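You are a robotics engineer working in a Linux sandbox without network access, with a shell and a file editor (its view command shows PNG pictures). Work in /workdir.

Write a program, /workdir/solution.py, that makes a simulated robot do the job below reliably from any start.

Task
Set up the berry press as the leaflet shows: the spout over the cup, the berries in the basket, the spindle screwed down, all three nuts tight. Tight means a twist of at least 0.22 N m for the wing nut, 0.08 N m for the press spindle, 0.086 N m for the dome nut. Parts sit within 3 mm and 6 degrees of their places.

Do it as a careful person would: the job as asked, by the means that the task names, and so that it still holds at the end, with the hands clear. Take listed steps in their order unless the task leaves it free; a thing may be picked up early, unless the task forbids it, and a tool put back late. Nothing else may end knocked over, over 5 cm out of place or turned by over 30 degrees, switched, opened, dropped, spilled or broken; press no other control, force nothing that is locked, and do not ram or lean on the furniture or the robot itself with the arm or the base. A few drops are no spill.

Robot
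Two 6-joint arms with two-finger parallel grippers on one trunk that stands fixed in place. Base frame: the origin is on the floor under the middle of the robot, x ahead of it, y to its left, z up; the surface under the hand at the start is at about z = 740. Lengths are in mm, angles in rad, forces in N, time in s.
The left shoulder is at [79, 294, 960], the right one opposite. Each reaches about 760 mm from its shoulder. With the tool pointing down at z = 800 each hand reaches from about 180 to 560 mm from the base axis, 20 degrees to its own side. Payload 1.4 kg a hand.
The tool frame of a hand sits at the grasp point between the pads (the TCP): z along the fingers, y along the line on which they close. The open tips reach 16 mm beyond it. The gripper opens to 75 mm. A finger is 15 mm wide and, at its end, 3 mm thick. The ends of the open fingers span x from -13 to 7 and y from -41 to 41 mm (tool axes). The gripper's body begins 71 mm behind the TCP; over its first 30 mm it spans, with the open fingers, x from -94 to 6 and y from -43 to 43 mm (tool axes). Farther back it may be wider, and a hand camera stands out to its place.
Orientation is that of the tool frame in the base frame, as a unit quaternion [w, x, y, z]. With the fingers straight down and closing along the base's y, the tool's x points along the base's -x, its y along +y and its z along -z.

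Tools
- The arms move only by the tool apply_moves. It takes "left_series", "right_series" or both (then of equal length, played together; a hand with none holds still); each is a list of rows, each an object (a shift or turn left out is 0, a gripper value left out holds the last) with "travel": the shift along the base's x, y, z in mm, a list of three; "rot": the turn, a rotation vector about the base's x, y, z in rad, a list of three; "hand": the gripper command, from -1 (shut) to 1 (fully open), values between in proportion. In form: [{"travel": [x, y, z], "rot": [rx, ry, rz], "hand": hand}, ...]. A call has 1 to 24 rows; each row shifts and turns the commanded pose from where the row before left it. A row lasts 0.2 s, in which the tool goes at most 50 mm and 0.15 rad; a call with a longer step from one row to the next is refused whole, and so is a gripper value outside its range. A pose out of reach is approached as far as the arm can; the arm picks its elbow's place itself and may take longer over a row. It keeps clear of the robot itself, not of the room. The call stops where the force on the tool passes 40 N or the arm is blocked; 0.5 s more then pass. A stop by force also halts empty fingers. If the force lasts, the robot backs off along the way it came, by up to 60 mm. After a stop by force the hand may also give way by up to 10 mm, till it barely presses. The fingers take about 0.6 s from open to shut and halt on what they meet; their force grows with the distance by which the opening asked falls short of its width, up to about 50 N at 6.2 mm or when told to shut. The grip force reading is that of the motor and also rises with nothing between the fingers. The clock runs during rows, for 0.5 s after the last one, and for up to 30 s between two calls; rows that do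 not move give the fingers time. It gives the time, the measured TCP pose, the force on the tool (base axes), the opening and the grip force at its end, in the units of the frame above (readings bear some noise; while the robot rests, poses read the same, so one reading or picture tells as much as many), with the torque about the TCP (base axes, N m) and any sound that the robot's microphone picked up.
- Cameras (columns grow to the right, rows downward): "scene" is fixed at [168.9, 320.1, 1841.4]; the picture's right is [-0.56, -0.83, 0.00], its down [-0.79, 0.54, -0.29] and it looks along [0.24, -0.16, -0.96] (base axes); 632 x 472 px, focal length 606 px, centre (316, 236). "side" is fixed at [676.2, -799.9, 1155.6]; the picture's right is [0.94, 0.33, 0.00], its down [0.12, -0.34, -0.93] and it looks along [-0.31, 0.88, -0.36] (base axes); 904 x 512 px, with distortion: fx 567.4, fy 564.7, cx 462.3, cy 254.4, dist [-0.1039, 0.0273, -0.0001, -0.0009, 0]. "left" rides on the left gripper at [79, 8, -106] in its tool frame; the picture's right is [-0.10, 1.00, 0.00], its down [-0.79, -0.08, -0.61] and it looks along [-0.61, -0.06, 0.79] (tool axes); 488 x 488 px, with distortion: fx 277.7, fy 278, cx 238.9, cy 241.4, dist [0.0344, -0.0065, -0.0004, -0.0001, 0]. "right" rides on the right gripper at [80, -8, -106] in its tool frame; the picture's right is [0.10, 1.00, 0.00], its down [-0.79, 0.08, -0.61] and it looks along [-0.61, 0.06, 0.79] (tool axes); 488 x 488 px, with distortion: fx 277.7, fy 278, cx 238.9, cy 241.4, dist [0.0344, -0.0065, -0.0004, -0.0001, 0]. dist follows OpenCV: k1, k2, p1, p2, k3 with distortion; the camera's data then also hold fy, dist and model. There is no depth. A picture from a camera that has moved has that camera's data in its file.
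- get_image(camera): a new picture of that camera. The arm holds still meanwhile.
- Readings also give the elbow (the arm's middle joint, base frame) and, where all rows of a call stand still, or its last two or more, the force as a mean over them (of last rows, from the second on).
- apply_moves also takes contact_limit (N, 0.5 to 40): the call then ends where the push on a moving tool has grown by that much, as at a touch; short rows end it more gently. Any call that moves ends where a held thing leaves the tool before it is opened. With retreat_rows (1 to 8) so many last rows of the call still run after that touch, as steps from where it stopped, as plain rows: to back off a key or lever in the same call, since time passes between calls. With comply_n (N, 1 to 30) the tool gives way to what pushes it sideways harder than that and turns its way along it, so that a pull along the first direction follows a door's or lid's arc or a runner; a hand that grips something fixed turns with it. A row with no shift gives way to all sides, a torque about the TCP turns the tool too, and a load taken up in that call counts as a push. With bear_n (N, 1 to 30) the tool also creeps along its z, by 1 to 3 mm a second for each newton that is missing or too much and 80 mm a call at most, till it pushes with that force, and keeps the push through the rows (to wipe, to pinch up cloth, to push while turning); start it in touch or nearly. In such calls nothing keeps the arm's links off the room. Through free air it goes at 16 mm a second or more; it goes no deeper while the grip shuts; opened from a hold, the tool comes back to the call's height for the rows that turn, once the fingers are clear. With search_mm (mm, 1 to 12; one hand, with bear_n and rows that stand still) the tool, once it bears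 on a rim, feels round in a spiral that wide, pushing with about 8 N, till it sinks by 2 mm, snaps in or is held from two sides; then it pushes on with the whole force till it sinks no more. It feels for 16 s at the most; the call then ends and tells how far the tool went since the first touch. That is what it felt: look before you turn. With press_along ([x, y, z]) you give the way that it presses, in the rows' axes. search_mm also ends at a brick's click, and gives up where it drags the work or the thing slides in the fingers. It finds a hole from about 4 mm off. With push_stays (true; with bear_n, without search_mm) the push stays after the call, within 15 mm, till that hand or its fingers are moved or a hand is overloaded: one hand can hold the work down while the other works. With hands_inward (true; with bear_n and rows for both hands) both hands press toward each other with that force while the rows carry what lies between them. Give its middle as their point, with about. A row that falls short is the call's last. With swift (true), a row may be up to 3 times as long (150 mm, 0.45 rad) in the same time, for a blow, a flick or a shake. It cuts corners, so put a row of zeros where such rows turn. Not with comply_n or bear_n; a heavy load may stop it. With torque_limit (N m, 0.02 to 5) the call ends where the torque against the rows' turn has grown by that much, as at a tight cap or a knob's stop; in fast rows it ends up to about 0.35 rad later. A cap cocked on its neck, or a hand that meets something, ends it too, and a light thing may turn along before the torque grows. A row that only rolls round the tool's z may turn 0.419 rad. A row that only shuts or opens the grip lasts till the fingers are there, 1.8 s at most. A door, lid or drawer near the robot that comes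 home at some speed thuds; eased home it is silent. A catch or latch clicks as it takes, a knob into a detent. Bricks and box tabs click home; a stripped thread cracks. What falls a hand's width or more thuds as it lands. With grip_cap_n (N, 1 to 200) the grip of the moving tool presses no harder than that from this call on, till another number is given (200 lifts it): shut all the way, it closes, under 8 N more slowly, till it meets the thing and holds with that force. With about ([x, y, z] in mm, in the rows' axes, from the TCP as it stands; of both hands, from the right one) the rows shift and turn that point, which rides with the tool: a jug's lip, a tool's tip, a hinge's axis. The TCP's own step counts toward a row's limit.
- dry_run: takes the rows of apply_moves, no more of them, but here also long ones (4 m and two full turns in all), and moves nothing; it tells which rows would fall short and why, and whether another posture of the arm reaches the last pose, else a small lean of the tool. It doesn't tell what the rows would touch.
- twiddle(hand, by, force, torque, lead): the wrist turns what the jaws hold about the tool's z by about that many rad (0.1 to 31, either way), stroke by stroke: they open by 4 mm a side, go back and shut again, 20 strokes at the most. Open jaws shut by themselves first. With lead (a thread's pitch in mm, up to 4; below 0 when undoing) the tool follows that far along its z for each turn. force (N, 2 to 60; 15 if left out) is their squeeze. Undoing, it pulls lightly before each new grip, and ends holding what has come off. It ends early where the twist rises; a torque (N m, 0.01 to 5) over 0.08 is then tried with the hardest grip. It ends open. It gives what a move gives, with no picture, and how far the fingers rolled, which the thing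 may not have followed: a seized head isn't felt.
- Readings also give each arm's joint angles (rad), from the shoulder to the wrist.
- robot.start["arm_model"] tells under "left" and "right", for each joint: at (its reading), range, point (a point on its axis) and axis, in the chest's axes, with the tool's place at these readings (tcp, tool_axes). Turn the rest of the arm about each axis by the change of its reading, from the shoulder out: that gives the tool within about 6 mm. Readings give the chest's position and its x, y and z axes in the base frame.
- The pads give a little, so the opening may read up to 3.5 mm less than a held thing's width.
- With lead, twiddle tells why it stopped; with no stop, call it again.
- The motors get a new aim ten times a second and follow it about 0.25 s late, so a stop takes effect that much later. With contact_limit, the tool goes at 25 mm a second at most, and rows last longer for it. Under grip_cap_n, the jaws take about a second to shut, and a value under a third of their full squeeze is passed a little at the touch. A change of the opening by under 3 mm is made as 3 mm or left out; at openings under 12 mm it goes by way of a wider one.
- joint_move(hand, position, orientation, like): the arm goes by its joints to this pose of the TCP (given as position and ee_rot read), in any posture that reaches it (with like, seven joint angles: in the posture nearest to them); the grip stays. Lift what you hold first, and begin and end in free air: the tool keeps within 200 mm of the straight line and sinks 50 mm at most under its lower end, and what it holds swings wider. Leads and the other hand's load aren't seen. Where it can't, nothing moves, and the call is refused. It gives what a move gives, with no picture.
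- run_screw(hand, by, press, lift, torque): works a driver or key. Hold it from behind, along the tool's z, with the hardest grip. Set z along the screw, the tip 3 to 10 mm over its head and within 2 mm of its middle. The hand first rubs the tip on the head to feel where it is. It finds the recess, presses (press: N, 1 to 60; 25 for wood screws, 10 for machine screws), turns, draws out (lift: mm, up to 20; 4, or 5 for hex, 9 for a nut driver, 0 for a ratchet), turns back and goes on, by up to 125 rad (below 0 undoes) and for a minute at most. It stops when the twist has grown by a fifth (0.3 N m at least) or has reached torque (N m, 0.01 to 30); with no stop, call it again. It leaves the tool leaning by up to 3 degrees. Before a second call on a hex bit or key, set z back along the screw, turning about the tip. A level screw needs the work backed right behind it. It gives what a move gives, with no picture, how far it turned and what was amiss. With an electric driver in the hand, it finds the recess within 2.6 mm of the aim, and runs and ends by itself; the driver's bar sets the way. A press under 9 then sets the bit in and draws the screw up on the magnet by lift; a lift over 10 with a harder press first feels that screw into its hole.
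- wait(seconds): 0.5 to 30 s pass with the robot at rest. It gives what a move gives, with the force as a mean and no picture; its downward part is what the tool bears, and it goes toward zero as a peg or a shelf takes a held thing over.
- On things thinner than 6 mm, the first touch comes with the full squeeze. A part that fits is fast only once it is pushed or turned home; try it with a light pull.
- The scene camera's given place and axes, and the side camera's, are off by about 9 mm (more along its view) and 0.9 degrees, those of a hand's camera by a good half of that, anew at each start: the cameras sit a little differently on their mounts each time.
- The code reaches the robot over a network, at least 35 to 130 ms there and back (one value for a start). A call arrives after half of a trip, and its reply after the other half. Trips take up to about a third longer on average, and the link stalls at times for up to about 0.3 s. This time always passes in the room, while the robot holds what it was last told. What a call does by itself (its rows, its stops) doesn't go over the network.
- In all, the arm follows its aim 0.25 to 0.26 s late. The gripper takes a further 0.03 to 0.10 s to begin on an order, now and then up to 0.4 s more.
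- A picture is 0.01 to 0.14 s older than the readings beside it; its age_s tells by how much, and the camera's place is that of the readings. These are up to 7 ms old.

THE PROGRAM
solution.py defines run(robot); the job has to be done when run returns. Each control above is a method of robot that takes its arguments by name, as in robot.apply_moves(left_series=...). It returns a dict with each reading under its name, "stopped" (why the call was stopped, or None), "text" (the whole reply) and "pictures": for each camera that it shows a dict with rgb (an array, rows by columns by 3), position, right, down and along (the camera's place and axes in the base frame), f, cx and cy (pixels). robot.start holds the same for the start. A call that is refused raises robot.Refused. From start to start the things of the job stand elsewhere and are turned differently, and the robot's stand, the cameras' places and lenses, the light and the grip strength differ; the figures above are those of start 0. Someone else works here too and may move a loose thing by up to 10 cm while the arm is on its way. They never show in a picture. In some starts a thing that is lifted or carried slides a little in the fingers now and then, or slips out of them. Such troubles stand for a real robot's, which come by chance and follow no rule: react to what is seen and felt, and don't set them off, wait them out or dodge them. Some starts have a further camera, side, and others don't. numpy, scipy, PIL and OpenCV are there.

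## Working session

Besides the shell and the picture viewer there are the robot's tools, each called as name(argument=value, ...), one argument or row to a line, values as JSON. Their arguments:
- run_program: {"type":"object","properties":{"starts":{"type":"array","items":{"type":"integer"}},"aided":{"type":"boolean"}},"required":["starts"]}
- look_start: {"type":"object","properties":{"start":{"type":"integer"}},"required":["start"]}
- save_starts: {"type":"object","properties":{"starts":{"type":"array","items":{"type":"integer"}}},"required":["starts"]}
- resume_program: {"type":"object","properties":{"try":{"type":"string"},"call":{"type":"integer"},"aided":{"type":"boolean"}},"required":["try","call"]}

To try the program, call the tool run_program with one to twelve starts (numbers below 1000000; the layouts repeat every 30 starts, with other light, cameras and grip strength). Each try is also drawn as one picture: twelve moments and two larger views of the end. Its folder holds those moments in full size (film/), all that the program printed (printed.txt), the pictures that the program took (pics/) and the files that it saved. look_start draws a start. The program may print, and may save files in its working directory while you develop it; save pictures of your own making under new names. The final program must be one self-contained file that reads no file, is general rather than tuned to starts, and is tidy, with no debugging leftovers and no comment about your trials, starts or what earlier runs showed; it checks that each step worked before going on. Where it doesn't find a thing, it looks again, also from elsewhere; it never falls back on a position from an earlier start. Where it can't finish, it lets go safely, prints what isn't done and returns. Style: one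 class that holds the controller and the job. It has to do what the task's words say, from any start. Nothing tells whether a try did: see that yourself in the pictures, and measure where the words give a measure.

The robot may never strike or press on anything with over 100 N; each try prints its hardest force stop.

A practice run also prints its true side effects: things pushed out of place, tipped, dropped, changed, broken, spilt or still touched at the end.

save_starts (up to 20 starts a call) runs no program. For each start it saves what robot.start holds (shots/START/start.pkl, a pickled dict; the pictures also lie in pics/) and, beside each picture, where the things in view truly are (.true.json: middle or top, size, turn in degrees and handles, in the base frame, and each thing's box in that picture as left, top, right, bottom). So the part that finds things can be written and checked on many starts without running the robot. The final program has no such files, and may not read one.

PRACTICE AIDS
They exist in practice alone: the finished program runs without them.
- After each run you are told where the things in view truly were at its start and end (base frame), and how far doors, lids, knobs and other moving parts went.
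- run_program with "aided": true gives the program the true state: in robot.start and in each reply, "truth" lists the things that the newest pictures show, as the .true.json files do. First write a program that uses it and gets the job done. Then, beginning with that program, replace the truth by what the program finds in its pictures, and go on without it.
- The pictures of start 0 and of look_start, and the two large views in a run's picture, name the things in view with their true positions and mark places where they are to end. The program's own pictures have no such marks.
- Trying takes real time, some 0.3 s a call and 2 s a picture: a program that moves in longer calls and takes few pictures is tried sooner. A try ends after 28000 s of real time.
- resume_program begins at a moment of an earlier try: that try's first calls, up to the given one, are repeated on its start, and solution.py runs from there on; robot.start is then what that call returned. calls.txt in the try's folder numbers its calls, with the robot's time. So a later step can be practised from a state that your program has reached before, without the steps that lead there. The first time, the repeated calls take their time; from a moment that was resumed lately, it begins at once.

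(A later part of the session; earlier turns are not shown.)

```bash
cd /workdir && cat src/p7_handle.py src/p8_screw.py
```

```text
    # ------------------------------------------------------------ taking and putting down

    def take(self, arm, part, grip, grasp):
        """Takes a part from the table; grasp is the tool's pose in the part's frame."""
        lift = part.lift(grip) * UP
        self.make_way(arm)
        for _ in range(3):
            self.travel(arm, shifted(self.pose_of(part) @ grasp, lift), grip.open)
            self.unsettle(part, 10, 0.15)
            T = self.sight(arm, self.look(arm), part, part.enough)
            if T is None:
                raise Trouble("the %s is not where it was" % part.name)
            miss = offset(shifted(T @ grasp, lift), arm.tool())
            if norm(miss[:2]) < 12 and norm(miss[3:]) < 0.2:
                break
        ray = unit(T[:3, 3] - (arm.tool() @ arm.mount)[:3, 3])
        lead = self.straight(arm, arm.tool(), shifted(T @ grasp, 0.6 * lift), 15)
        lead += [arm.solve(shifted(T @ grasp, h * UP)) for h in np.arange(0.6 * lift[2] - 8, 14, -8)]
        if grip.grounded:
            self.peck(arm, T @ grasp, 8, lead)
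            error = self.depth_error(ray, arm.tool()[2, 3] - (T @ grasp)[2, 3], 3)
            T = shifted(T, error)
            print("   touch", error)
            if norm(offset(arm.tool(), T @ grasp)[:2]) > 2:
                self.peck(arm, T @ grasp)
        else:
            self.land(arm, T @ grasp, lead, 2.5)
        self.pick_up(arm, part, grip, T, grasp)

    def pick_up(self, arm, part, grip, T, grasp):
        """Shuts the fingers on a part at the pose T, and lifts it."""
        print("   at grasp", show(offset(arm.tool(), T @ grasp)))
        self.fingers(arm, 0, grip.squeeze)
        print("   gap", arm.gap, show(offset(arm.tool(), T @ grasp)), self.force(arm))
        if not grip.fits(arm.gap):
            raise Trouble("the fingers missed the " + part.name)
        held = inv(arm.tool()) @ T
        arm.load, arm.grip, part.spot, part.seat = part, grip, None, None
        arm.load_pose = arm.load_guess = shifted(held, (0, -(held @ grasp)[1, 3], 0))
        self.slide(arm, shifted(arm.tool(), 0.5 * part.lift(grip) * UP))

    def feel_load(self, arm, view):
        """Finds from a picture how the load sits between the fingers."""
        part, tool = arm.load, arm.tool()
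        across = unit(tool[:3, 1] * (1, 1, 0))
        axes = np.transpose([np.cross(across, UP), across, UP])
        turn = 0.02 if part.turns < 24 else 0.001
        T, share = self.refit(view, part, tool @ arm.load_guess, (2, 0.7, 0.6 if arm.grip.grounded else 1.2), 0.02, turn, axes)
        if share > part.enough:
            arm.load_pose = inv(tool) @ T

    def let_go(self, arm, spare, rise):
        """Opens the fingers and lifts the hand off. Returns the pose at which the part was left."""
        T, arm.load = self.pose_of(arm.load), None
        self.fingers(arm, min(arm.grip.width + spare, 75))
        self.slide(arm, shifted(arm.tool(), rise * UP))
        return T

    def put_down(self, arm, T, tool):
        """Sets the load on the table at the pose T, with the tool at about this pose."""
        part = arm.load
        self.travel(arm, shifted(tool, 18 * UP))
        self.feel_load(arm, self.look(arm))
        spot = *(T @ inv(part.rest))[:2, 3], yaw_of(self.pose_of(part) @ inv(part.rest))
        goal = flat(*spot) @ part.rest @ inv(arm.load_pose)
        self.slide(arm, shifted(goal, -5 * UP), 6)
        print("   put", show(offset(arm.tool(), goal)), self.force(arm))
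        left = self.let_go(arm, arm.grip.spare, part.lift(arm.grip)) @ inv(part.rest)
        part.spot = np.array([*left[:2, 3], yaw_of(left)])
        self.unsettle(part, 5, 0.1)

    def set_aside(self, part, keep_out):
        """Moves a part to a free spot outside these outlines."""
        leg = self.plan_carry(part, {arm: (np.zeros(len(part.grip.grasps)), {}) for arm in self.arms}, keep_out)
        print("ASIDE", part.name, leg.arm.name, leg.place[:3, 3])
        self.take(leg.arm, part, leg.grip, leg.grasp)
        self.put_down(leg.arm, leg.place, leg.tool)

    # ------------------------------------------------------------ fitting

    def seat_for(self, part):
        """Where in the frame a part is to end."""
        return pose(p=np.add(part.step.place, self.parts[part.step.on].seat[:3, 3] if part.step.on else 0))

    def end_holds(self, part):
        """For each arm, the costs and the holds with which it can let go of a part at its place."""
        step = part.step
        yaws = np.arange(0, PI, 15 * DEG) if part.kind == "wing" else [0]
        poses = [self.pose_of(self.frame) @ self.seat_for(part) @ pose(rot_z(yaw), step.release * UP) for yaw in yaws]
        return {arm: self.clear_holds(arm, part, part.grip, poses, step.entry - step.release + 15, part.grip.width + 9)
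                for arm in self.arms}

    def fetch(self, part):
        """Takes a part, by way of the table where need be. Returns the arm, and the part's turn in the frame."""
        for _ in range(5):
            _, arm, grip, grasp, T, tool, last = self.plan_carry(part, self.end_holds(part))
            print("PLAN", part.name, arm.name, "last" if last else T[:3, 3], "lean %.0f" % (np.arctan2(-tool[2, 0], -tool[2, 2]) / DEG), arm.solve(tool), self.robot.t)
            self.take(arm, part, grip, grasp)
            if last:
                return arm, yaw_of(inv(self.pose_of(self.frame)) @ tool @ inv(grasp))
            self.put_down(arm, T, tool)
        raise Trouble("the %s could not be brought to the frame" % part.name)

    def look_at_press(self, arm, name=None):
        """Finds the frame in a new picture, and the named part on it. Returns the view and the frame's pose."""
        view = self.look(arm)
        frame = self.sight(arm, view, self.frame, 0.25)
        frame = self.pose_of(self.frame) if frame is None else frame
        if name:
            part = self.parts[name]
            T, share = self.refit(view, part, frame @ part.seat, (1.2, 1.2, 0.5), 0.005, 0.01 if part.turns < 24 else 0.001)
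            if share > 0.3:
                part.seat[:2, 3] = (inv(frame) @ T)[:2, 3]
        return view, frame

    def aim_at_seat(self, arm, yaw):
        """From a new picture, the tool's pose that has the load on its seat with this turn."""
        view, frame = self.look_at_press(arm, arm.load.step.on)
        self.feel_load(arm, view)
        return frame @ self.seat_for(arm.load) @ pose(rot_z(yaw)) @ inv(arm.load_pose)

    def line_up(self, arm, yaw):
        """Hovers with the load over what takes it. Returns the tool's pose for the seat."""
        height = arm.load.step.entry + 11
        tool = self.pose_of(self.frame) @ self.seat_for(arm.load) @ pose(rot_z(yaw)) @ inv(arm.load_pose)
        self.travel(arm, shifted(tool, height * UP))
        for _ in range(3):
            tool = self.aim_at_seat(arm, yaw)
            miss = offset(shifted(tool, height * UP), arm.tool())
            print("   line up", show(miss))
            if norm(miss[:2]) < 4 and norm(miss[3:]) < 0.035 and abs(miss[2]) < 6:
                break
            self.follow(arm, [arm.solve(shifted(tool, (height + h) * UP)) for h in (7, 4, 1.5, 0)])
        return tool

    def peck(self, arm, rim, depth=5, lead=()):
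        """Comes straight down from a little above the pose rim, and bears lightly on what is there."""
        now = arm.tool()
        if now[2, 3] < rim[2, 3] + 6:
            self.follow(arm, [arm.solve(shifted(now, h * UP)) for h in np.arange(rim[2, 3] - now[2, 3] + 9, 0, -6)[::-1]])
            self.resync(arm)
            lead = self.straight(arm, arm.tool(), shifted(rim, 12 * UP), 15)
        self.follow(arm, [*lead, *(arm.solve(shifted(rim, h * UP)) for h in (11, 7, 4, 1.5, -0.5, -0.6 * depth, -depth))])

    @staticmethod
    def depth_error(ray, height, doubt):
        """How far off a thing is that was felt this much higher than seen, given the doubt about its depth along ray."""
        height, spread = np.clip(height, -7, 7), doubt ** 2 * ray[2] * ray
        return np.append(spread[:2] * height / (spread[2] + 0.7), height)

    def wiggle(self, arm, radius):
        """Presses the load down lightly while it circles and rocks a little."""
        T, centre, path = arm.tool(), self.pose_of(arm.load)[:3, 3], []
        for k in range(1, 18):
            u = min(k / 8, (17 - k) / 3, 1) * rot_z(k * 2 * PI / 6.5)[:, 0]
            path.append(arm.solve(shifted(turned(T, centre, 1.5 * DEG * u), radius * u)))
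        self.follow(arm, path, force=-3 * UP)

    def sink(self, arm, z):
        """Lowers the load till the tool is at this height or goes no farther."""
        for _ in range(4):
            before = arm.tool()[2, 3]
            if before < z + 0.5:
                break
            self.slide(arm, shifted(arm.tool(), (z - before - 3) * UP), 6)
            if arm.tool()[2, 3] > z + 0.5:
                self.wiggle(arm, 1.5)
            print("   sink", arm.tool()[2, 3] - z, self.force(arm))
            if arm.tool()[2, 3] > before - 1:
                break

    def work_in(self, arm, yaw):
        """Feels the load into what takes it, and turns it onto its thread if it has one."""
        part, step = arm.load, arm.load.step
        tool = self.line_up(arm, yaw)
        ray = unit(self.pose_of(part)[:3, 3] - (arm.tool() @ arm.mount)[:3, 3])
        ahead = unit(ray * (1, 1, 0))
        margin = min((step.entry - step.release) / 2, 3)
        for a, b in SEARCH:
            self.peck(arm, shifted(tool, step.entry * UP + a * ahead + b * np.cross(UP, ahead)))
            x = offset(arm.tool(), tool)
            if step.entry > step.release:
                self.wiggle(arm, 3)
            print("   work in", a, b, show(x)[:3], show(offset(arm.tool(), tool)), "entry", step.entry, self.force(arm))
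            if arm.tool()[2, 3] < tool[2, 3] + step.entry - margin:
                self.sink(arm, tool[2, 3] + step.release)
            tool = self.aim_at_seat(arm, yaw)
            miss = offset(arm.tool(), tool)
            print("   seen", show(miss))
            if part.kind in THREADS:
                if norm(miss[:2]) < 3 and self.catch_thread(arm):
                    return
            elif miss[2] < step.release + margin and norm(miss[:2]) < step.play + 1:
                return
            if miss[2] > step.entry - 3:
                tool = shifted(tool, self.depth_error(ray, miss[2] - step.entry, 2 if part.size < 30 else 1))
        raise Trouble("the %s does not go in" % part.name)

    def inspect(self, arm, part):
        """Looks at a part on the frame. Returns how it lies from its seat, or None where it isn't seen."""
        view, frame = self.look_at_press(arm)
        spread = (0.5, 0.5, 3) if part.kind in THREADS else (1.5, 1.5, 2)
        T, share = self.refit(view, part, frame @ part.seat, spread, 0.015, 0.03 if part.turns < 24 else 0.001)
        if share < part.enough:
            return None
        part.seat = inv(frame) @ T
        miss = offset(part.seat, self.seat_for(part))
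        miss[5] = wrap(yaw_of(part.seat), 2 * PI / part.turns) * (part.turns < 24 and part.kind not in THREADS)
        print("   SEAT", part.name, show(np.r_[miss[:3], lean_of(part.seat), 0, miss[5]]))
        return np.append(miss[:3], (lean_of(part.seat), miss[5]))

    # ------------------------------------------------------------ screwing

    @staticmethod
    def arc(arm, T, centre, start, end, step=0.14):
        """Readings that turn the pose T about the upright through centre, from one angle to another."""
        angles = np.linspace(start, end, int(abs(end - start) / step) + 2)[1:]
        return [arm.solve(turned(T, centre, angle * UP)) for angle in angles]

    def swing(self, arm, part, T, centre):
        """The longest run of angles, as (low, high), through which the hand at T can turn about centre."""
        angles = np.arange(-120, 121, 5) * DEG + wrap(arm.bearing(centre) - yaw_of(T) - PI)
        tools = np.array([turned(T, centre, a * UP) for a in angles])
        able = np.minimum(arm.slack(tools), arm.slack(shifted(tools, 10 * UP))) > 0.035
        if able.any():
            able[able] = self.room(arm, arm.solve(tools[able]), part.grip.width + 20, [part], False) > 0
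        runs = [run for run in np.split(np.arange(len(able)), np.flatnonzero(np.diff(able)) + 1) if able[run[0]]]
        return tuple(angles[max(runs, key=len)[[0, -1]]]) if runs else (0, 0)

    def room_to_catch(self, arm, yaw):
        """The turn nearest to yaw from which the hand can screw its load on a little."""
        T = self.pose_of(self.frame) @ self.seat_for(arm.load) @ pose(rot_z(yaw), arm.load.step.release * UP)
        low, high = self.swing(arm, arm.load, T @ inv(arm.load_pose), T[:3, 3])
        return yaw + np.clip(0, low + CATCH, high)

    def catch_thread(self, arm):
        """Turns the load on a little. Returns whether it then stays put under a light pull."""
        self.follow(arm, self.arc(arm, arm.tool(), self.pose_of(arm.load)[:3, 3], 0, -CATCH, 0.1), force=-2.5 * UP)
        before = arm.q
        self.follow(arm, [before] * 3, force=7 * UP)
        rise = arm.tool()[2, 3] - arm.tool(before)[2, 3]
        print("   pull", rise)
        if rise < 5:
            self.follow(arm, [before] * 3)
        return rise < 5

    def screwing_hold(self, part):
        """The arm and the hold that turn a part farthest in a stroke, and the angles of that stroke."""
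        options, T = [], self.pose_of(part)
        for arm, lean in product(self.arms, np.array([15, 10, 20, 5, 26, 33]) * DEG):
            tool = T @ pinch(THREADS[part.kind].grip * UP, 0, lean, 3)
            low, high = self.swing(arm, part, tool, T[:3, 3])
            options.append((min(high - low, 205 * DEG) - abs(lean - 15 * DEG), arm, tool, low, high))
        return max(options, key=lambda option: option[0])[1:]

    def stroke(self, arm, thread, hold, centre, start, end, push):
        """Turns the gripped part from one angle toward another. Returns the angle reached, and whether it's tight.

        The twist that the robot reads holds its joints' friction too, so it has to be well above the one asked for.
        """
        angle, firm = start, 0
        while angle > end + 0.03:
            path = self.arc(arm, hold, centre, angle, end, 0.2)
            stopped = self.send(arm, self.commands(arm, path, -push * UP), torque_limit=0.07 + 0.5 * thread.tight, swift=True)
            angle = angle + wrap(yaw_of(arm.tool()) - yaw_of(hold) - angle + PI / 2) - PI / 2 if stopped else end
            print("   stroke %.0f %.0f" % (angle / DEG, end / DEG), self.twist(arm), stopped and stopped[:70], arm.tool()[2, 3] - hold[2, 3])
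            if not stopped and self.twist(arm) < 0.17:
                break
            for step in range(16):
                self.follow(arm, self.arc(arm, hold, centre, angle, angle - 0.05, 0.03), force=-push * UP)
                angle -= 0.05
                print("      step", self.twist(arm))
                firm += self.twist(arm) > 1.3 * thread.tight + 0.13
                if firm > 3 or self.twist(arm) > thread.tight + 0.4:
                    return angle, True
                if not firm and (angle < end - 0.1 or step > 1 and self.twist(arm) < 0.13):
                    break
        return angle, False

    def screw_down(self, part):
        """Turns a part that has taken on its thread, stroke by stroke, till it is tight on its seat."""
        thread, seat = THREADS[part.kind], self.seat_for(part)
        arm, hold, low, high = self.screwing_hold(part)
        print("SCREW", part.name, arm.name, "lean %.0f" % (lean_of(hold) / DEG - 180), low / DEG, high / DEG)
        if part.kind == "wing":
            low = (low + high - PI) / 2
        first = part.seat
        grasp = inv(self.pose_of(part)) @ hold
        self.make_way(arm)
        yaw, angle = 0.0, None
        for stroke in range(int((first[2, 3] - seat[2, 3] + 5) / thread.pitch * 2 * PI / np.clip(high - low, 1, PI)) + 4):
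            start = min(low + 0.15 + (yaw - low - 0.15) % PI, high) if part.kind == "wing" else high
            if angle is None:
                T = self.pose_of(self.frame) @ pose(first[:3, :3], part.seat[:3, 3])
                self.travel(arm, shifted(turned(T @ grasp, T[:3, 3], start * UP), 25 * UP), thread.open)
                frame = self.look_at_press(arm)[1]
            T = frame @ pose(first[:3, :3], part.seat[:3, 3])
            hold, centre = T @ grasp, T[:3, 3]
            if angle is not None:
                self.follow(arm, self.arc(arm, shifted(hold, 4 * UP), centre, angle, start, 0.35), swift=True)
            self.land(arm, turned(hold, centre, start * UP), tolerance=2.5)
            self.fingers(arm, 0)
            print("   regrip", arm.gap, self.robot.t)
            if not part.grip.fits(arm.gap):
                raise Trouble("the fingers missed the " + part.name)
            angle, tight = self.stroke(arm, thread, hold, centre, start, low, 2 * (stroke < 2))
            yaw = angle
            z = max(part.seat[2, 3] - (start - angle) / (2 * PI) * thread.pitch, seat[2, 3])
            part.seat = pose(first[:3, :3] @ rot_z(yaw), (*seat[:2, 3], z))
            self.fingers(arm, thread.open)
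            if arm.calls > 8:
                self.resync(arm)
            if tight:
                self.slide(arm, shifted(arm.tool(), 35 * UP))
                miss, angle = self.inspect(arm, part), None
                print("   count", z - seat[2, 3])
                if min(z - seat[2, 3], np.inf if miss is None else miss[2]) < 2:
                    part.seat = pose(first[:3, :3] @ rot_z(yaw), seat[:3, 3])
                    return
        raise Trouble("the %s does not get tight" % part.name)
```

```bash
cd /workdir && cat src/p9_drag.py src/pa_survey.py src/pb_job.py
```

```text
    # ------------------------------------------------------------ bringing the frame within reach

    def shortfall(self, spots):
        """How far a frame at each of these spots stands beyond where the hands can screw on it."""
        along = np.stack([np.cos(spots[..., 2]), np.sin(spots[..., 2])], -1)
        points = spots[..., None, :2] + along[..., None, :] * [[-POST_X], [0], [POST_X]]
        distances = np.min([norm(points - arm.base[:2], axis=-1) for arm in self.arms], 0)
        return (distances - (437, 475, 437)).max(-1)

    @staticmethod
    def towed(spot, post, heading, length):
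        """The spots of a frame whose post at this x is drawn so far this way: it follows like a trailer."""
        hitch = np.array([post, 15.0])
        bend = wrap(spot[2] + np.arctan2(hitch[1], hitch[0]) - heading)
        yaw = spot[2] - bend + 2 * np.arctan(np.tan(bend / 2) * np.exp(-length / 170))
        x = spot[0] + post * (np.cos(spot[2]) - np.cos(yaw)) + length * np.cos(heading)
        y = spot[1] + post * (np.sin(spot[2]) - np.sin(yaw)) + length * np.sin(heading)
        return np.where(np.abs(bend)[..., None] < 115 * DEG, np.stack([x, y, yaw], -1), np.nan)

    @staticmethod
    def post_hold(arm, point):
        return pinch(np.array([point[0], point[1], TABLE + 108]), arm.bearing(point), 40 * DEG, 9)

    def plan_pulls(self):
        """The cheapest series of pulls that brings the frame within reach, and the parts in its way."""
        loose = [part for part in self.standing([self.frame]) if part.seat is None]
        outlines = [part.footprint(self.pose_of(part)) for part in loose]
        rims, firsts = np.vstack(outlines) @ (1, 1j), np.cumsum([0, *map(len, outlines[:-1])])
        prices = np.array([3 if part.grip else 1e3 for part in loose])
        plate, feet = np.array(BASE_PLATE), np.array([80, -80, 40j, -55j])
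        headings, lengths = np.meshgrid(np.arange(0, 2 * PI, 12 * DEG), np.arange(0, 261, 20.0), indexing="ij")
        beam, best = [(0.0, self.frame.spot, np.zeros(len(loose), bool), [])], (np.inf,)
        for _ in range(3):
            options = []
            for (cost, spot, cleared, pulls), post in product(beam, (-POST_X, POST_X)):
                spots = self.towed(spot, post, headings, lengths)
                middle, turn = spots[..., :2] @ (1, 1j), np.exp(1j * spots[..., 2])
                gaps = np.minimum.reduceat(outside(plate, planar((rims - middle[..., None]) * turn[..., None].conj())), firsts, -1)
                struck = cleared | np.logical_or.accumulate(gaps < np.minimum(gaps[:, :1] - 2, 8 + lengths[..., None] / 10), 1)
                brink = outside(self.area, planar(middle[..., None] + turn[..., None] * feet)).max(-1)
                rear = (middle[..., None] + turn[..., None] * (plate @ (1, 1j))).real.min(-1) - STAND[0]
                able = (brink < np.maximum(brink[:, :1], -2)) & (rear > np.minimum(rear[:, :1] - 1, 45))
                able[:, 0] = True
                shortfall = self.shortfall(spots)
                costs = cost + 1.5 + lengths / 80 + (struck & ~cleared) @ prices
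                for arm in self.arms:
                    way = np.abs(middle + turn * post - complex(*arm.base[:2]))
                    within = np.logical_and.accumulate(able & (way > 260) & (way < 615), 1) & (lengths > 30)
                    hopes = np.where(within, costs + np.maximum(shortfall + 25, 0) / 12, np.inf)
                    for i, k in enumerate(hopes.argmin(1)):
                        pull = Pull(arm, post, headings[i, k], lengths[i, k], spots[i, :k + 1])
                        options.append((hopes[i, k], shortfall[i, k], costs[i, k], spots[i, k], struck[i, k], pulls + [pull]))
            beam = []
            for hope, shortfall, *state in sorted(options, key=lambda option: option[0]):
                if hope > 500 or len(beam) == 25:
                    break
                if self.can_pull(state[3][-1]):
                    beam.append(state)
                    if shortfall < -8 and hope < best[0]:
                        best = hope, state[3], [part for part, hit in zip(loose, state[2]) if hit]
        if len(best) == 1:
            raise Trouble("the frame cannot be brought within reach")
        return best[1:]

    def can_pull(self, pull):
        """Whether the hand and the arm have room at both ends of a pull."""
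        for spot in pull.spots[[0, -1]]:
            frame = flat(*spot)
            tool = self.post_hold(pull.arm, apply(frame, (pull.post, 0, 0)))
            seated = [part for part in self.standing() if part.seat is not None]
            extra = [(self.frame, frame)] + [(part, frame @ part.seat) for part in seated]
            balls = np.vstack([moved_balls(tool, hand_balls(40)), pull.arm.chain(pull.arm.solve(tool))[1]])
            if pull.arm.slack(tool) < 0.05 or self.clearance(balls, [self.frame, *seated], extra).min() < 4:
                return False
        return True

    def draw(self, pull):
        """Takes the frame by a post, eases its weight and draws it along."""
        arm, way, length = pull.arm, rot_z(pull.heading)[:, 0], min(pull.length, 140)
        self.make_way(arm)
        self.travel(arm, shifted(self.post_hold(arm, apply(self.pose_of(self.frame), (pull.post, 0, 0))), 50 * UP), 44)
        post = apply(self.look_at_press(arm)[1], (pull.post, 0, 0))
        start = self.post_hold(arm, post)
        self.land(arm, start, self.straight(arm, arm.tool(), shifted(start, 14 * UP), 15), 4)
        self.fingers(arm, 0)
        force, done = 10 * UP, 0.0
        while 9 < arm.gap < 18 and done < length - 6 and norm(force[:2]) < 24:
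            goal = self.post_hold(arm, post + min(done + 15, length + 4) * way)
            self.lean_on(arm, arm.solve(goal), force)
            miss = offset(goal, arm.tool())[:3] * (1, 1, 0)
            force = force + 0.12 * miss + 0.18 * (miss @ way) * way
            done = offset(self.post_hold(arm, post + done * way), arm.tool())[:3] @ -way + done
            print("   draw %.0f" % done, force, miss, self.force(arm))
        for _ in range(2):
            self.lean_on(arm, arm.q, 0)
        self.fingers(arm, 44)
        self.frame.spot = self.towed(self.frame.spot, pull.post, pull.heading, done)
        self.unsettle(self.frame, 12, 0.15)
        self.slide(arm, shifted(arm.tool(), 50 * UP))
        self.look_at_press(arm)
        if done < 15:
            raise Trouble("the frame does not follow")

    def lean_on(self, arm, q, force):
        """Eases the commands over to those that hold the readings q with this force."""
        if self.send(arm, np.linspace(arm.inverse(arm.command), q + arm.push(q, force), 4)[1:]):
            raise Trouble("the %s arm was stopped: %s" % (arm.name, self.reply["stopped"]))

    def bring_frame(self):
        """Draws the frame within reach, after setting aside what lies in its way."""
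        for _ in range(16):
            if self.shortfall(self.frame.spot) < 0:
                return
            pulls, in_way = self.plan_pulls()
            print("PULLS", self.frame.spot, [(p.arm.name, p.post, round(p.heading / DEG), p.length) for p in pulls], [p.name for p in in_way])
            if in_way:
                rim = self.frame.footprint(pose()) * 1.2 @ (1, 1j)
                self.set_aside(in_way[0], [planar(pull.spots[:, :2] @ [[1], [1j]] + np.exp(1j * pull.spots[:, 2:]) * rim).reshape(-1, 2)
                                           for pull in pulls])
            else:
                self.draw(pulls[0])
        raise Trouble("the frame is still out of reach")

    # ------------------------------------------------------------ finding things

    def finds(self, view, parts, others):
        """What a picture shows of these parts, no two in one place: (odds, weight of the evidence, kind, pose)."""
        grid = grid_of(self.table, *TABLE_HALF + 10, 3)
        contrast, matches = contrasts(view.tints(grid)), []
        for kind in {part.kind: None for part in parts}:
            alike = [part for part in parts if part.kind == kind]
            part = min(alike, key=lambda part: part.trust)
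            points = [np.append(each.spot[:2], TABLE) for each in alike
                      if each.spot is not None and view.shown(each, self.pose_of(each), others) > 0.3]
            reaches = [0.4 * part.radius + 28] * len(points)
            for point in view.blobs(part, grid, contrast, others) if part.trust < SURE else ():
                if all(norm((point - each)[:2]) > 0.3 * part.radius + 15 for each in points):
                    points.append(point)
                    reaches.append(0.6 * part.radius + (30 if kind == "basket" else 8))
            missing = len(alike)
            for point, reach in zip(points, reaches):
                found = view.match(part, point, reach, others) if missing else []
                matches += [(odds, part, T) for odds, T in found if odds > -4]
                missing -= any(odds > 6 for odds, _ in found)
        matches.sort(key=lambda match: -match[0])
        outlines = [cv2.convexHull(view.project(apply(T, part.cloud)).astype(np.float32)) for _, part, T in matches]
        free, finds = np.ones(len(matches), bool), []
        for i, (odds, part, T) in enumerate(matches):
            if not free[i] or odds < -1.5:
                continue
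            lead = odds + 2
            for k, (rival, other, place) in enumerate(matches):
                shared = cv2.intersectConvexConvex(outlines[i], outlines[k])[0]
                if free[k] and shared > 0.4 * min(cv2.contourArea(outlines[i]), cv2.contourArea(outlines[k])):
                    free[k] = False
                    if other is not part or abs(wrap(offset(place, T)[5], 2 * PI / part.yaws)) > 0.3:
                        lead = min(lead, 2 * (odds - rival))
            sharp = min(1, max(1.3, part.radius / 40) / view.grain(T[:3, 3])) * view.shown(part, T, others)
            finds.append((odds, min(lead, 5) * sharp ** 2 + 0.02 * (odds + 2), part.kind, T))
        return finds

    def scan(self, view, arm=None, parts=None):
        """Notes what a picture shows of the things on the table."""
        loads = [each.load for each in self.arms if each.load]
        loose = [part for part in parts or self.parts.values() if part.seat is None and part not in loads]
        others = [(part.solids, self.pose_of(part)) for part in self.standing(loose) + loads]
        for kinds in ROUNDS:
            group, eye = [part for part in loose if part.kind in kinds], inv(view.T)
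            screens = {part: self.pose_of(part) for part in group if part.top > 100 and part.spot is not None}
            for odds, weight, kind, T in self.finds(view, group, others) if group else ():
                T = view.T @ eye @ T
                alike = [part for part in group if part.kind == kind]
                same = [part for part in alike if part.spot is not None and norm(
                    (part.spot_at(T) - part.spot) * (1, 1, 100)) < 20 + 0.1 * part.radius + 10 * view.grain(T[:3, 3])]
                part = max(same, key=lambda part: part.trust) if same else min(alike, key=lambda part: part.trust, default=None)
                print("   find", kind, "%.1f" % weight, part and part.name, "same" * len(same), T[:2, 3])
                if part is None or not same and weight < part.trust:
                    continue
                group = [each for each in group if each is not part]
                if not same or part.trust < min(weight, 1):
                    part.spot, part.trust = part.spot_at(T), part.trust * bool(same)
                    self.unsettle(part, 25, 0.15)
                part.trust += weight if arm else min(weight, 1.5)
                if odds > 2 or part.top > 100:
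                    screens[part] = T
                if arm and weight > 0.5 and part.name != "leaflet":
                    before = inv(view.T)
                    self.sight(arm, view, part, part.enough, flat(*part.spot_at(T), (T @ inv(part.rest))[2, 3]) @ part.rest)
                    screens = {each: view.T @ before @ place for each, place in screens.items()}
            others += [(part.solids, T) for part, T in screens.items()]

    @staticmethod
    def prospects(cameras, points):
        """How likely each of these hand cameras is to make out a thing at each of the points."""
        rays = points - cameras[:, None, :3, 3]
        x, y, z = np.moveaxis(rays @ cameras[:, :3, :3], -1, 0)
        beside_fingers = (np.abs(x) < 0.72 * z) & (y < -0.12 * z) | (np.abs(x) < 0.15 * z) & (y < 0.35 * z)
        distance = norm(rays, axis=2)
        near = np.minimum(np.minimum(distance / 220, 320 / distance), 0.92) ** 1.5
        return (beside_fingers & (y > -0.72 * z)) * near * np.sqrt(np.abs(rays[..., 2]) / distance)

    def look_for(self, points, chances, eyes, arms=None):
        """Takes the picture that is likeliest to show a thing that has these chances to be at the points.

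        It keeps away from the earlier places of the camera in eyes, and adds the new one.
        Returns the arm, the view, and how well it shows each point.
        """
        tall = [part for part in self.standing() if part.top > 100]
        lowest = TABLE + (90 if len(tall) == 2 else 240)
        likely = np.argsort(-chances)[:300] if np.sort(chances)[-300:].sum() > 0.8 * chances.sum() else slice(0, None, 4)
        options = []
        for arm in arms or self.arms:
            tools = arm.views[arm.views[:, 2, 3] > lowest]
            cameras = tools @ arm.mount
            fresh = np.prod([1 - 0.9 * np.exp(-(norm(cameras[:, :3, 3] - eye, axis=1) / 120) ** 2) for eye in eyes], 0)
            fresh = fresh * (1 - norm(tools[:, :3, 3] - arm.tool()[:3, 3], axis=1) / 3000)
            options += zip(self.prospects(cameras, points[likely]) @ chances[likely] * fresh, fresh, [arm] * len(tools), tools)
        best = (0,)
        for hope, fresh, arm, T in sorted(options, key=lambda option: -option[0]):
            if hope < 1.15 * best[0] or hope == 0:
                break
            if self.room(arm, [arm.solve(T)], 75).min() < 35:
                continue
            eye = apply(T, arm.mount[:3, 3])
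            shown = self.prospects((T @ arm.mount)[None], points)[0] * ~ROBOT.hides(points, eye)
            for part in tall:
                back = inv(self.pose_of(part))
                local = apply(back, points)
                shown *= ~hidden(part.solids, local, apply(back, eye)) | (norm(local, axis=1).max() < part.size)
            best = max(best, (shown[likely] @ chances[likely] * fresh, arm, T, shown, eye), key=lambda option: option[0])
        if len(best) == 1:
            raise Trouble("no hand can look there")
        _, arm, T, shown, eye = best
        eyes.append(eye)
        self.make_way(arm)
        self.travel(arm, T, None if arm.load else 75)
        return arm, self.look(arm), shown

    def locate(self, parts, looks):
        """Looks from place after place till these parts are surely found."""
        points = grid_of(shifted(self.table, 12 * UP), *TABLE_HALF - 15, 20).reshape(-1, 3)
        unseen, eyes = 1.0 * (self.clearance(np.c_[points, 0 * points[:, 0]], self.parts.values()) > 0), []
        for _ in range(looks):
            chances = 0
            for part in parts:
                if part.trust < (1 if part.name == "leaflet" else SURE):
                    chances += unseen / len(points) * (1 if part.spot is None else 0.2)
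                    if part.spot is not None:
                        variance = self.covariance[part.slot, part.slot][0, 0] + 400 + 0.2 * part.radius ** 2
                        bell = np.exp(-0.5 * ((points[:, :2] - part.spot[:2]) ** 2).sum(1) / variance)
                        chances += np.sqrt(unseen) * bell / (bell.sum() + 1e-9)
            if not np.any(chances):
                return
            arm, view, shown = self.look_for(points, chances, eyes)
            print("LOOK", arm.name, view.T[:3, 3], self.robot.t, {p.name: round(p.trust, 1) for p in parts if p.trust < SURE})
            self.scan(view, arm)
            unseen *= 1 - shown

    def overview(self):
        """Parks both hands, and scans the scene camera's picture."""
        for arm in sorted(self.arms, key=lambda arm: -arm.side * arm.tool()[1, 3]):
            self.park(arm)
        self.scan(View(self.robot.get_image(camera="scene")["pictures"]["scene"]))

    def survey(self):
        """Finds everything on the table, and calibrates the hands' cameras and the arms on the way."""
        frame = self.frame
        self.scan(View(self.robot.start["pictures"]["scene"]), parts=[frame, self.parts["leaflet"]])
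        self.overview()
        for arm in self.arms:
            pictures = []
            for gap in (30, 75):
                self.fingers(arm, gap)
                pictures.append((self.robot.get_image(camera=arm.name)["pictures"][arm.name], gap))
            print("mount", self.fit_mount(arm, pictures))
        if frame.trust < 1:
            self.locate([frame], 20)
        if frame.trust < 1:
            raise Trouble("the frame is not found")
        before = frame.spot.copy()
        marks = [(x, 0, z) for x in (-POST_X, POST_X) for z in (20, 160)] + [(0, RING_Y, 15), (0, 0, PLATTER)]
        for arm in self.arms:
            eyes = []
            for _ in range(3):
                self.scan(self.look_for(apply(self.pose_of(frame), marks), np.ones(len(marks)), eyes, [arm])[1], arm, [frame])
            print("CAL", arm.errors / DEG, frame.spot)
        error = (frame.spot - before) * (1, 1, 0)
        self.table = shifted(self.table, error)
        for part in self.standing([frame]):
            part.spot += error
        self.locate(list(self.parts.values()), 24)
        corners = apply(self.table, [(*corner, 0) for corner in (TABLE_HALF - 35) * list(product((-1, 1), repeat=2))])
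        self.area = np.vstack([corners[:, :2], *[part.footprint(self.pose_of(part)) for part in self.standing() if part.trust > SURE]])

    def find_again(self, part):
        """Looks for a part that isn't where it was thought to be."""
        part.trust = 0
        self.unsettle(part, 60, 1)
        self.overview()
        self.locate([part], 14)
        if part.trust < 2:
            raise Trouble("the %s is not found" % part.name)

    # ------------------------------------------------------------ the steps

    def mount(self, part):
        """Does the leaflet's step for one part, and checks it."""
        step = part.step
        if part.name == "yoke" or not self.parts["yoke"].seat is not None and min(
                costs.min() for costs, _ in self.end_holds(part).values()) > 3.4:
            self.bring_frame()
        arm, yaw = self.fetch(part)
        grasp = inv(arm.load_pose)
        if part.kind in THREADS:
            yaw = self.room_to_catch(arm, yaw)
        for _ in range(3):
            self.work_in(arm, yaw)
            yaw = yaw_of(inv(self.pose_of(self.frame)) @ self.pose_of(part))
            grasp, seat = inv(arm.load_pose), self.seat_for(part) @ pose(rot_z(yaw))
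            self.let_go(arm, 9 if part.kind not in THREADS else 14, 40)
            part.seat = shifted(seat, step.release * UP) if part.kind in THREADS else seat
            if part.kind in THREADS:
                return self.screw_down(part)
            miss = np.zeros(5) if part.kind == "berries" else self.inspect(arm, part)
            if miss is None:
                raise Trouble("the %s is not seen in its place" % part.name)
            if norm(miss[:2]) < step.play + 1.2 and miss[2] < 2.5 and np.abs(miss[3:]).max() < 4 * DEG:
                part.seat = pose(seat[:3, :3], (*part.seat[:2, 3], seat[2, 3]))
                return
            T = self.pose_of(self.frame) @ pose(rot_z(yaw_of(part.seat)), part.seat[:3, 3])
            self.fingers(arm, part.grip.open)
            self.land(arm, T @ grasp, self.straight(arm, arm.tool(), shifted(T @ grasp, 14 * UP), 15))
            self.pick_up(arm, part, part.grip, T, grasp)
            yaw = np.round(yaw * part.turns / (2 * PI)) * 2 * PI / part.turns
        raise Trouble("the %s does not sit right" % part.name)

    def recover(self, part):
        """Frees the hands after trouble, and finds out where the part is."""
        for arm in self.arms:
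            arm.command = arm.forward(arm.q)
            self.resync(arm)
            if arm.load is not None and not arm.grip.fits(arm.gap):
                print("LOST", arm.load.name, arm.gap, arm.tool()[:3, 3])
                arm.load.spot, arm.load = np.array([*self.pose_of(arm.load)[:2, 3], 0]), None
            if arm.load is not None:
                raise Trouble("still holding")
            self.fingers(arm, min(arm.gap + 20, 75))
            self.slide(arm, shifted(arm.tool(), 25 * UP))
        if part.seat is None:
            self.find_again(part)
```

```bash
cd /workdir && cat dev/hooks.py dev/t_a.py dev/t_v.py dev/build.py dev/ovs.py; cat tmp/dry.py tmp/sv.py; df -h . | tail -1; du -sh runs
```

```text
import sys, pickle, time, os, traceback
ORDER = list(STEPS)
np.set_printoptions(precision=2, suppress=True, linewidth=200)
sys.stdout = open('out.txt', 'w', buffering=1)
NAMES = {'berry press frame': 'frame', 'enamel juice cup': 'cup', 'spouted juice pan': 'pan', 'grooved drain disc': 'disc',
         'perforated press basket': 'basket', 'muslin berry parcel': 'berries', 'pressing plate': 'plate', 'press yoke': 'yoke',
         'cross handle': 'handle', 'wing nut': 'wing', 'press spindle': 'spindle', 'dome nut': 'dome', 'spindle holder': 'holder', 'leaflet': 'leaflet'}
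def truth_spots(things):
    out = {}
    for t in things:
        k = NAMES.get(t['name'], t['name']); c = np.array(t['centre']); R = rot_z(t['yaw'] * DEG)
        if k == 'wing': k = 'wing 2' if 'wing 1' in out else 'wing 1'
        p = c + R @ [0, {'frame': 34, 'pan': 16}.get(k, 0), 0]
        out[k] = np.array([p[0], p[1], (t['yaw'] - 90 * (k == 'spindle')) * DEG])
    return out
class Counting:
    def __init__(s, robot): s.r = robot; s.n = 0; s.start = robot.start; s.Refused = robot.Refused; s.log = []; s.truth = robot.start.get('truth'); s.t = 0
    def __getattr__(s, k):
        f = getattr(s.r, k)
        def g(**kw):
            r = f(**kw); s.n += 1
            if 'truth' in r and r['truth']: s.truth = r['truth']
            s.t = r.get('time_s', s.t)
            with open('calls.pkl', 'ab') as fh: pickle.dump((s.n, k, kw, {a: b for a, b in r.items() if a != 'pictures'}), fh)
            if r.get('stopped'): print('   !! call', s.n, k, 'stopped:', r['stopped'])
            snd = [l for l in r.get('text', '').split('\n') if 'sound' in l or 'heard' in l]
            if snd: print('   !! call', s.n, snd)
            return r
        return g
def overlay(view, items, name, sc=2):
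    im = cv2.resize(view.rgb[:, :, ::-1], None, fx=sc, fy=sc, interpolation=cv2.INTER_CUBIC)
    for px, col in zip(items, [(0, 255, 0), (255, 255, 0), (255, 0, 255), (0, 255, 255)] * 5):
        for u, v in px:
            cv2.circle(im, (int(((u + .5) * sc - .5) * 16), int(((v + .5) * sc - .5) * 16)), 9, col, -1, cv2.LINE_AA, 4)
    os.makedirs('ov', exist_ok=True); cv2.imwrite('ov/%s.jpg' % name, im, [1, 88])
def show(x): return np.r_[x[:3], np.array(x[3:]) / DEG].round(2)
def _true_rel(j, part, T):
    if not j.robot.truth or part.spot is not None: return ''
    th = [t for t in j.robot.truth if NAMES.get(t['name']) == part.kind]; F = truth_spots(j.robot.truth).get('frame')
    if not th or F is None or getattr(j, '_seen', None) is None: return ''
    mid = {'pan': (0, -16, 10)}.get(part.kind, (0, 0, part.points[:, 2].max() / 2))
    mine = apply(inv(j._seen) @ T, mid); t = min(th, key=lambda t: norm(apply(inv(flat(*F)), t['centre']) - mine))
    return 'ERR %s tilt %s' % (j._seen[:3, :3] @ (mine - apply(inv(flat(F[0], F[1], F[2] + wrap(yaw_of(j._seen) - F[2]).clip(-0.009, 0.009))), t['centre'])), t['tilt'])
_lap = BerryPress.look_at_press
def _lap2(j, arm, name=None):
    j._seen = None; v, j._seen = _lap(j, arm, name); return v, j._seen
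BerryPress.look_at_press = _lap2
def _note(j, view, part, T, others, share, x, chi):
    if not hasattr(view, 'tag'): view.tag = '%04d' % j.robot.n; view.items = []
    view.items.append(view.samples(part.solids, T, others)[1]); overlay(view, view.items, view.tag)
    print('   see', view.tag, part.name, 'share %.2f chi %.1f' % (share, chi), show(x), _true_rel(j, part, T))
    os.makedirs('fits', exist_ok=True)
    with open('fits/%s.pkl' % view.tag, 'ab') as f:
        pickle.dump(dict(part=part.name, T=T, cam=view.T, share=share, tools=[(a.name, a.tool(), a.gap, a.load and a.load.name) for a in j.arms],
                         others={p.name: j.pose_of(p) for p in j.parts.values()}, seated=[p.name for p in j.parts.values() if p.seat is not None]), f)
BerryPress.note = _note
def save_state(j, name, **extra):
    d = {k: v for k, v in vars(j).items() if not callable(v) and k not in ('robot', 'reply', 'parts', 'arms', 'left', 'right', 'frame')}
    parts = {k: {a: v for a, v in vars(p).items() if a not in ('solids', 'grip', 'grips', 'cloud', 'grasps', 'size', 'points', 'step', 'enough')} for k, p in j.parts.items()}
    class P(pickle.Pickler):
        def persistent_id(s, o): return o.name if isinstance(o, (Arm, Part)) else [(p.name, p.grips.index(o)) for p in j.parts.values() if o in p.grips][0] if isinstance(o, Grip) else None
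    os.makedirs('ck', exist_ok=True)
    with open('ck/%s.pkl' % name, 'wb') as f: P(f).dump((d, [dict(vars(a)) for a in j.arms], parts, extra, j.robot.n))
    print('CHECKPOINT', name, 'call', j.robot.n, 't', j.robot.t)
def load_state(j, run, name):
    import glob
    class U(pickle.Unpickler):
        def persistent_load(s, k): return j.parts[k[0]].grips[k[1]] if isinstance(k, tuple) else j.left if k == 'left' else j.right if k == 'right' else j.parts[k]
    d, arms, parts, extra, n = U(open(sorted(glob.glob('/workdir/runs/%s*/ck/%s.pkl' % (run, name)))[0], 'rb')).load()
    vars(j).update(d); j.robot.n = n
    for a, v in zip(j.arms, arms): vars(a).update(v)
    for k, v in parts.items(): vars(j.parts[k]).update({a: b for a, b in v.items() if a != 'grip'})
    return extra
def true_of(j, *names, cam='scene'):
    j.robot.get_image(camera=cam)
    for t in j.robot.truth:
        if NAMES.get(t['name']) in names: print('   TRUE', {k: v for k, v in t.items() if k not in ('box', 'size')})
def aided_start(j):
    things = list(j.robot.start['truth'])
    for a in sorted(j.arms, key=lambda a: -a.side * a.tool()[1, 3]): j.travel(a, j.home(a))
    for cam in ('scene', 'left', 'right'):
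        j.robot.get_image(camera=cam)
        things += [t for t in j.robot.truth if not any(t['name'] == u['name'] and norm(np.subtract(t['centre'], u['centre'])) < 5 for u in things)]
    print('unseen', [k for k in j.parts if k not in truth_spots(things)])
    for k, s in truth_spots(things).items():
        p = j.parts[k]; p.spot = s + np.r_[np.random.normal(0, 4, 2), 0]; j.unsettle(p, 8, 0.04 if k == 'frame' else 1.3 if k == 'spindle' else 0.1)
    j.area = np.vstack([p.footprint(j.pose_of(p)) for p in j.standing()])
    for arm in j.arms:
        pics = [(j.robot.start['pictures'][arm.name], 75)]; m = arm.mount
        j.fingers(arm, 30); pics.append((j.robot.get_image(camera=arm.name)['pictures'][arm.name], 30)); j.fingers(arm, 75)
        print('mount', j.fit_mount(arm, pics), show(offset(arm.mount, m)))
def _find_again(j, part):
    for a in j.arms: j.travel(a, j.home(a))
    j.robot.get_image(camera='scene')
    c = [s for k, s in truth_spots(j.robot.truth).items() if k.split()[0] == part.kind]
    if c: part.spot = min(c, key=lambda s: norm(s[:2] - part.spot[:2])); print('   MOVED', part.name, part.spot)
    j.unsettle(part, 8, 0.1)
if not hasattr(BerryPress, 'find_again'): BerryPress.find_again = _find_again

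def tr(j, arm, name):
    j.robot.get_image(camera=arm.name)
    P = j.pose_of(j.parts[name])
    print('      believed', P[:3, 3], 'lean %.1f' % (lean_of(P) / DEG), [(t['centre'], t['yaw'], t['tilt'], t['foot_top_z']) for t in j.robot.truth if NAMES.get(t['name']) == name.split()[0]])
def calibrate(j):
    F = j.frame
    for arm in j.arms:
        j.make_way(arm); p = j.pose_of(F)[:3, 3]; b = arm.bearing(p)
        for r, t, h in ((60, 15, 0), (90, 15, 45), (90, 15, -45)):
            d = min(arm.distance(p) - r, 390)
            T = pose(aim(b + h * DEG, t * DEG), arm.base + d * rot_z(b)[:, 0] + 15 * UP)
            if arm.slack(T) < 0.02: print('no reach'); continue
            j.travel(arm, T); j.sight(arm, j.look(arm), F)
        print(arm.errors / DEG, F.spot)
def steps(j, names):
    for name in names:
        part = j.parts[name]
        for attempt in range(4):
            try:
                j.mount(part); break
            except Trouble as t:
                print('TROUBLE', t, 'call', j.robot.n); j.recover(part)
        else:
            print('GAVE UP', name); return
        save_state(j, name + '_done')
    for a in j.arms: j.travel(a, j.home(a))
    print('ALL DONE')
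def run(robot):
    robot = Counting(robot); j = BerryPress(robot)
    try:
        aided_start(j)
        calibrate(j)
        save_state(j, 'cal')
        steps(j, ORDER)
    except Exception:
        print('CRASH', traceback.format_exc())

def run(robot):
    robot = Counting(robot); j = BerryPress(robot)
    try:
        j.survey()
    except Exception:
        print('CRASH', traceback.format_exc())
    print('SURVEY t', robot.t, 'cpu', time.process_time())
    pickle.dump({p.name: (p.spot, p.trust) for p in j.parts.values()}, open('spots.pkl', 'wb'))
import glob,sys
src=''.join(open(f).read() for f in sorted(glob.glob('/workdir/src/p*.py')))
open('/workdir/dev/core.py','w').write(src)
if len(sys.argv)>1 and sys.argv[1]=='final':
    open('/workdir/solution.py','w').write(src)
elif len(sys.argv)>1:
    open('/workdir/solution.py','w').write(src+'\n'+open('/workdir/dev/hooks.py').read()+'\n'+open(sys.argv[1]).read())
import sys,cv2,numpy as np,glob
# usage: ovs.py run tags... [crop=y0,y1,x0,x1] [cols=n] [sc=]
a=sys.argv[1:]; o=dict(x.split('=') for x in a if '=' in x); a=[x for x in a if '=' not in x]
run=glob.glob('/workdir/runs/%s*'%a[0])[0]; crop=eval(o.get('crop','0,976,0,976')); cols=int(o.get('cols',2)); sc=float(o.get('sc',1))
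ims=[]
for t in a[1:]:
    if t[0]=='r':
        im=cv2.imread(sorted(glob.glob(run+'/pics/%03d_*.png'%int(t[1:])))[0]); im=cv2.resize(im,None,fx=2,fy=2,interpolation=cv2.INTER_CUBIC)
    else: im=cv2.imread(run+'/ov/%04d.jpg'%int(t))
    im=cv2.resize(im[crop[0]:crop[1],crop[2]:crop[3]],None,fx=sc,fy=sc,interpolation=cv2.INTER_AREA if sc<1 else cv2.INTER_CUBIC)
    cv2.putText(im,t,(5,20),0,0.7,(255,255,255),2); ims.append(im)
while len(ims)%cols: ims.append(np.zeros_like(ims[0]))
cv2.imwrite('/workdir/tmp/a.jpg',np.vstack([np.hstack(ims[i:i+cols]) for i in range(0,len(ims),cols)]),[1,88])
import sys,pickle,time; sys.path.insert(0,'/workdir/dev'); sys.path.insert(0,'/workdir/tmp')
import os; os.makedirs('/workdir/tmp/w',exist_ok=True); os.chdir('/workdir/tmp/w')
out=sys.stdout
exec(open('/workdir/dev/core.py').read()); exec(open('/workdir/dev/hooks.py').read()); sys.stdout=out
from lay import truth
class Fake:
    def __init__(s,st): s.start=pickle.load(open('/workdir/shots/%d/start.pkl'%st,'rb')); s.n=0; s.t=0
def world(st):
    j=BerryPress(Fake(st))
    for k,s in truth_spots(truth(st)).items(): j.parts[k].spot=s
    j.area=np.vstack([p.footprint(j.pose_of(p)) for p in j.standing()])
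    return j
exec(open('/workdir/tmp/dry.py').read())
import glob
def load(run):
    d=pickle.load(open(run+'/survey.pkl','rb')); out=[]
    allth={}
    for v in d['views']:
        for t in v['truth']: allth[t['name'],tuple(np.round(np.array(t['centre'])/8))]=t
    for v in d['views']:
        T=v['T']; w=View(dict(right=T[:3,0],down=T[:3,1],along=T[:3,2],position=T[:3,3],f=v['focal'][0],fy=v['focal'][1],cx=v['centre'][0],cy=v['centre'][1],dist=v['dist'],rgb=v['rgb']),T)
        if v['arm']: w.blockers.append((finger_solids(v['gap'],1.2)+[RAIL],v['tool']))
        w.kind,w.table,w.arm,w.tool=v['kind'],v['table'],v['arm'],v['tool']
        w.truth=[(k.split()[0],s) for k,s in truth_spots(v['truth']).items()]
        w.all=[(k.split()[0],s) for t in allth.values() for k,s in truth_spots([t]).items()]
        out.append(w)
    return out
RUNS=sorted(glob.glob('/workdir/runs/*/survey.pkl')); RUNS=[r[:-11] for r in RUNS]
PARTS={k:Part(k,None) for k in SOLIDS}
/dev/vda        252G  2.8G   79G   4% /
1.2G	runs
```

```bash
cd /workdir && ls runs | tr '\n' ' '; echo; cat runs/0[1-4]*/out.txt | grep "see .* frame" | awk '{print ($5<0.25?"low":"ok"), ($7>30?"chi":"fine")}' | sort | uniq -c; grep -H "see .* frame" runs/03[3-9]*/out.txt runs/04[0-3]*/out.txt | awk '$6<0.3 || $8>20' | head -20; grep -h "!! call" runs/*/out.txt | sed 's/call [0-9]*//' | sed 's/[0-9.]\+/N/g' | cut -c1-150 | sort | uniq -c | sort -rn | head -20
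```

```text
003_start0 004_start5 005_start0 006_start3 007_start3 008_start25 009_start4 010_start4 011_start4 012_start3 012_start34 013_start3 013_start34 013_start65 014_start3 014_start33 015_start3 015_start33 016_start3 016_start33 017_start3 018_start3 019_start3 020_start3 021_start3 022_start3 023_start3 024_start3 024_start4 025_start3 026_start3 027_start3 028_start3 029_start3 030_start3 031_start3 032_start3 033_start3 034_start3 035_start3 036_start3 037_start3 038_start3 039_start3 040_start0 040_start12 040_start22 040_start4 041_start1 041_start2 041_start22 041_start8 042_start22 043_start22 044_start31 044_start35 044_start37 044_start40 044_start44 044_start45 044_start46 044_start47 044_start51 044_start55 044_start58 044_start59 045_start60 045_start61 045_start62 045_start63 045_start64 045_start65 045_start66 045_start67 045_start68 045_start69 045_start70 045_start71 
      2 low fine
    443 ok fine
runs/040_start12/out.txt:   see 0103 frame share 0.15 chi 3.0 [ 2.45  1.27  1.66 -0.01 -0.33  0.17] 
runs/040_start12/out.txt:   see 0105 frame share 0.24 chi 3.0 [ 2.81  1.04  1.67  0.01 -0.44  0.18] 
     30    !!  apply_moves stopped: stopped in row N (left hand): the torque grew by the amount asked; the commanded pose is now the measured one
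      1    !!  apply_moves stopped: stopped in row N (right hand): the held thing left the tool; the commanded pose is now the measured one
      1    !!  apply_moves stopped: stopped in row N (right hand): the arm was blocked (hand on something outside); the commanded pose is now the measured one
      1    !!  apply_moves stopped: stopped in row N (left hand): the force on the tool passed its limit at N N (the readings are from after the stop); the co
      1    !!  apply_moves stopped: stopped in row N (left hand): the arm was blocked (forearm on something outside); the commanded pose is now the measured o
      1    !!  ['heard: thud']
```

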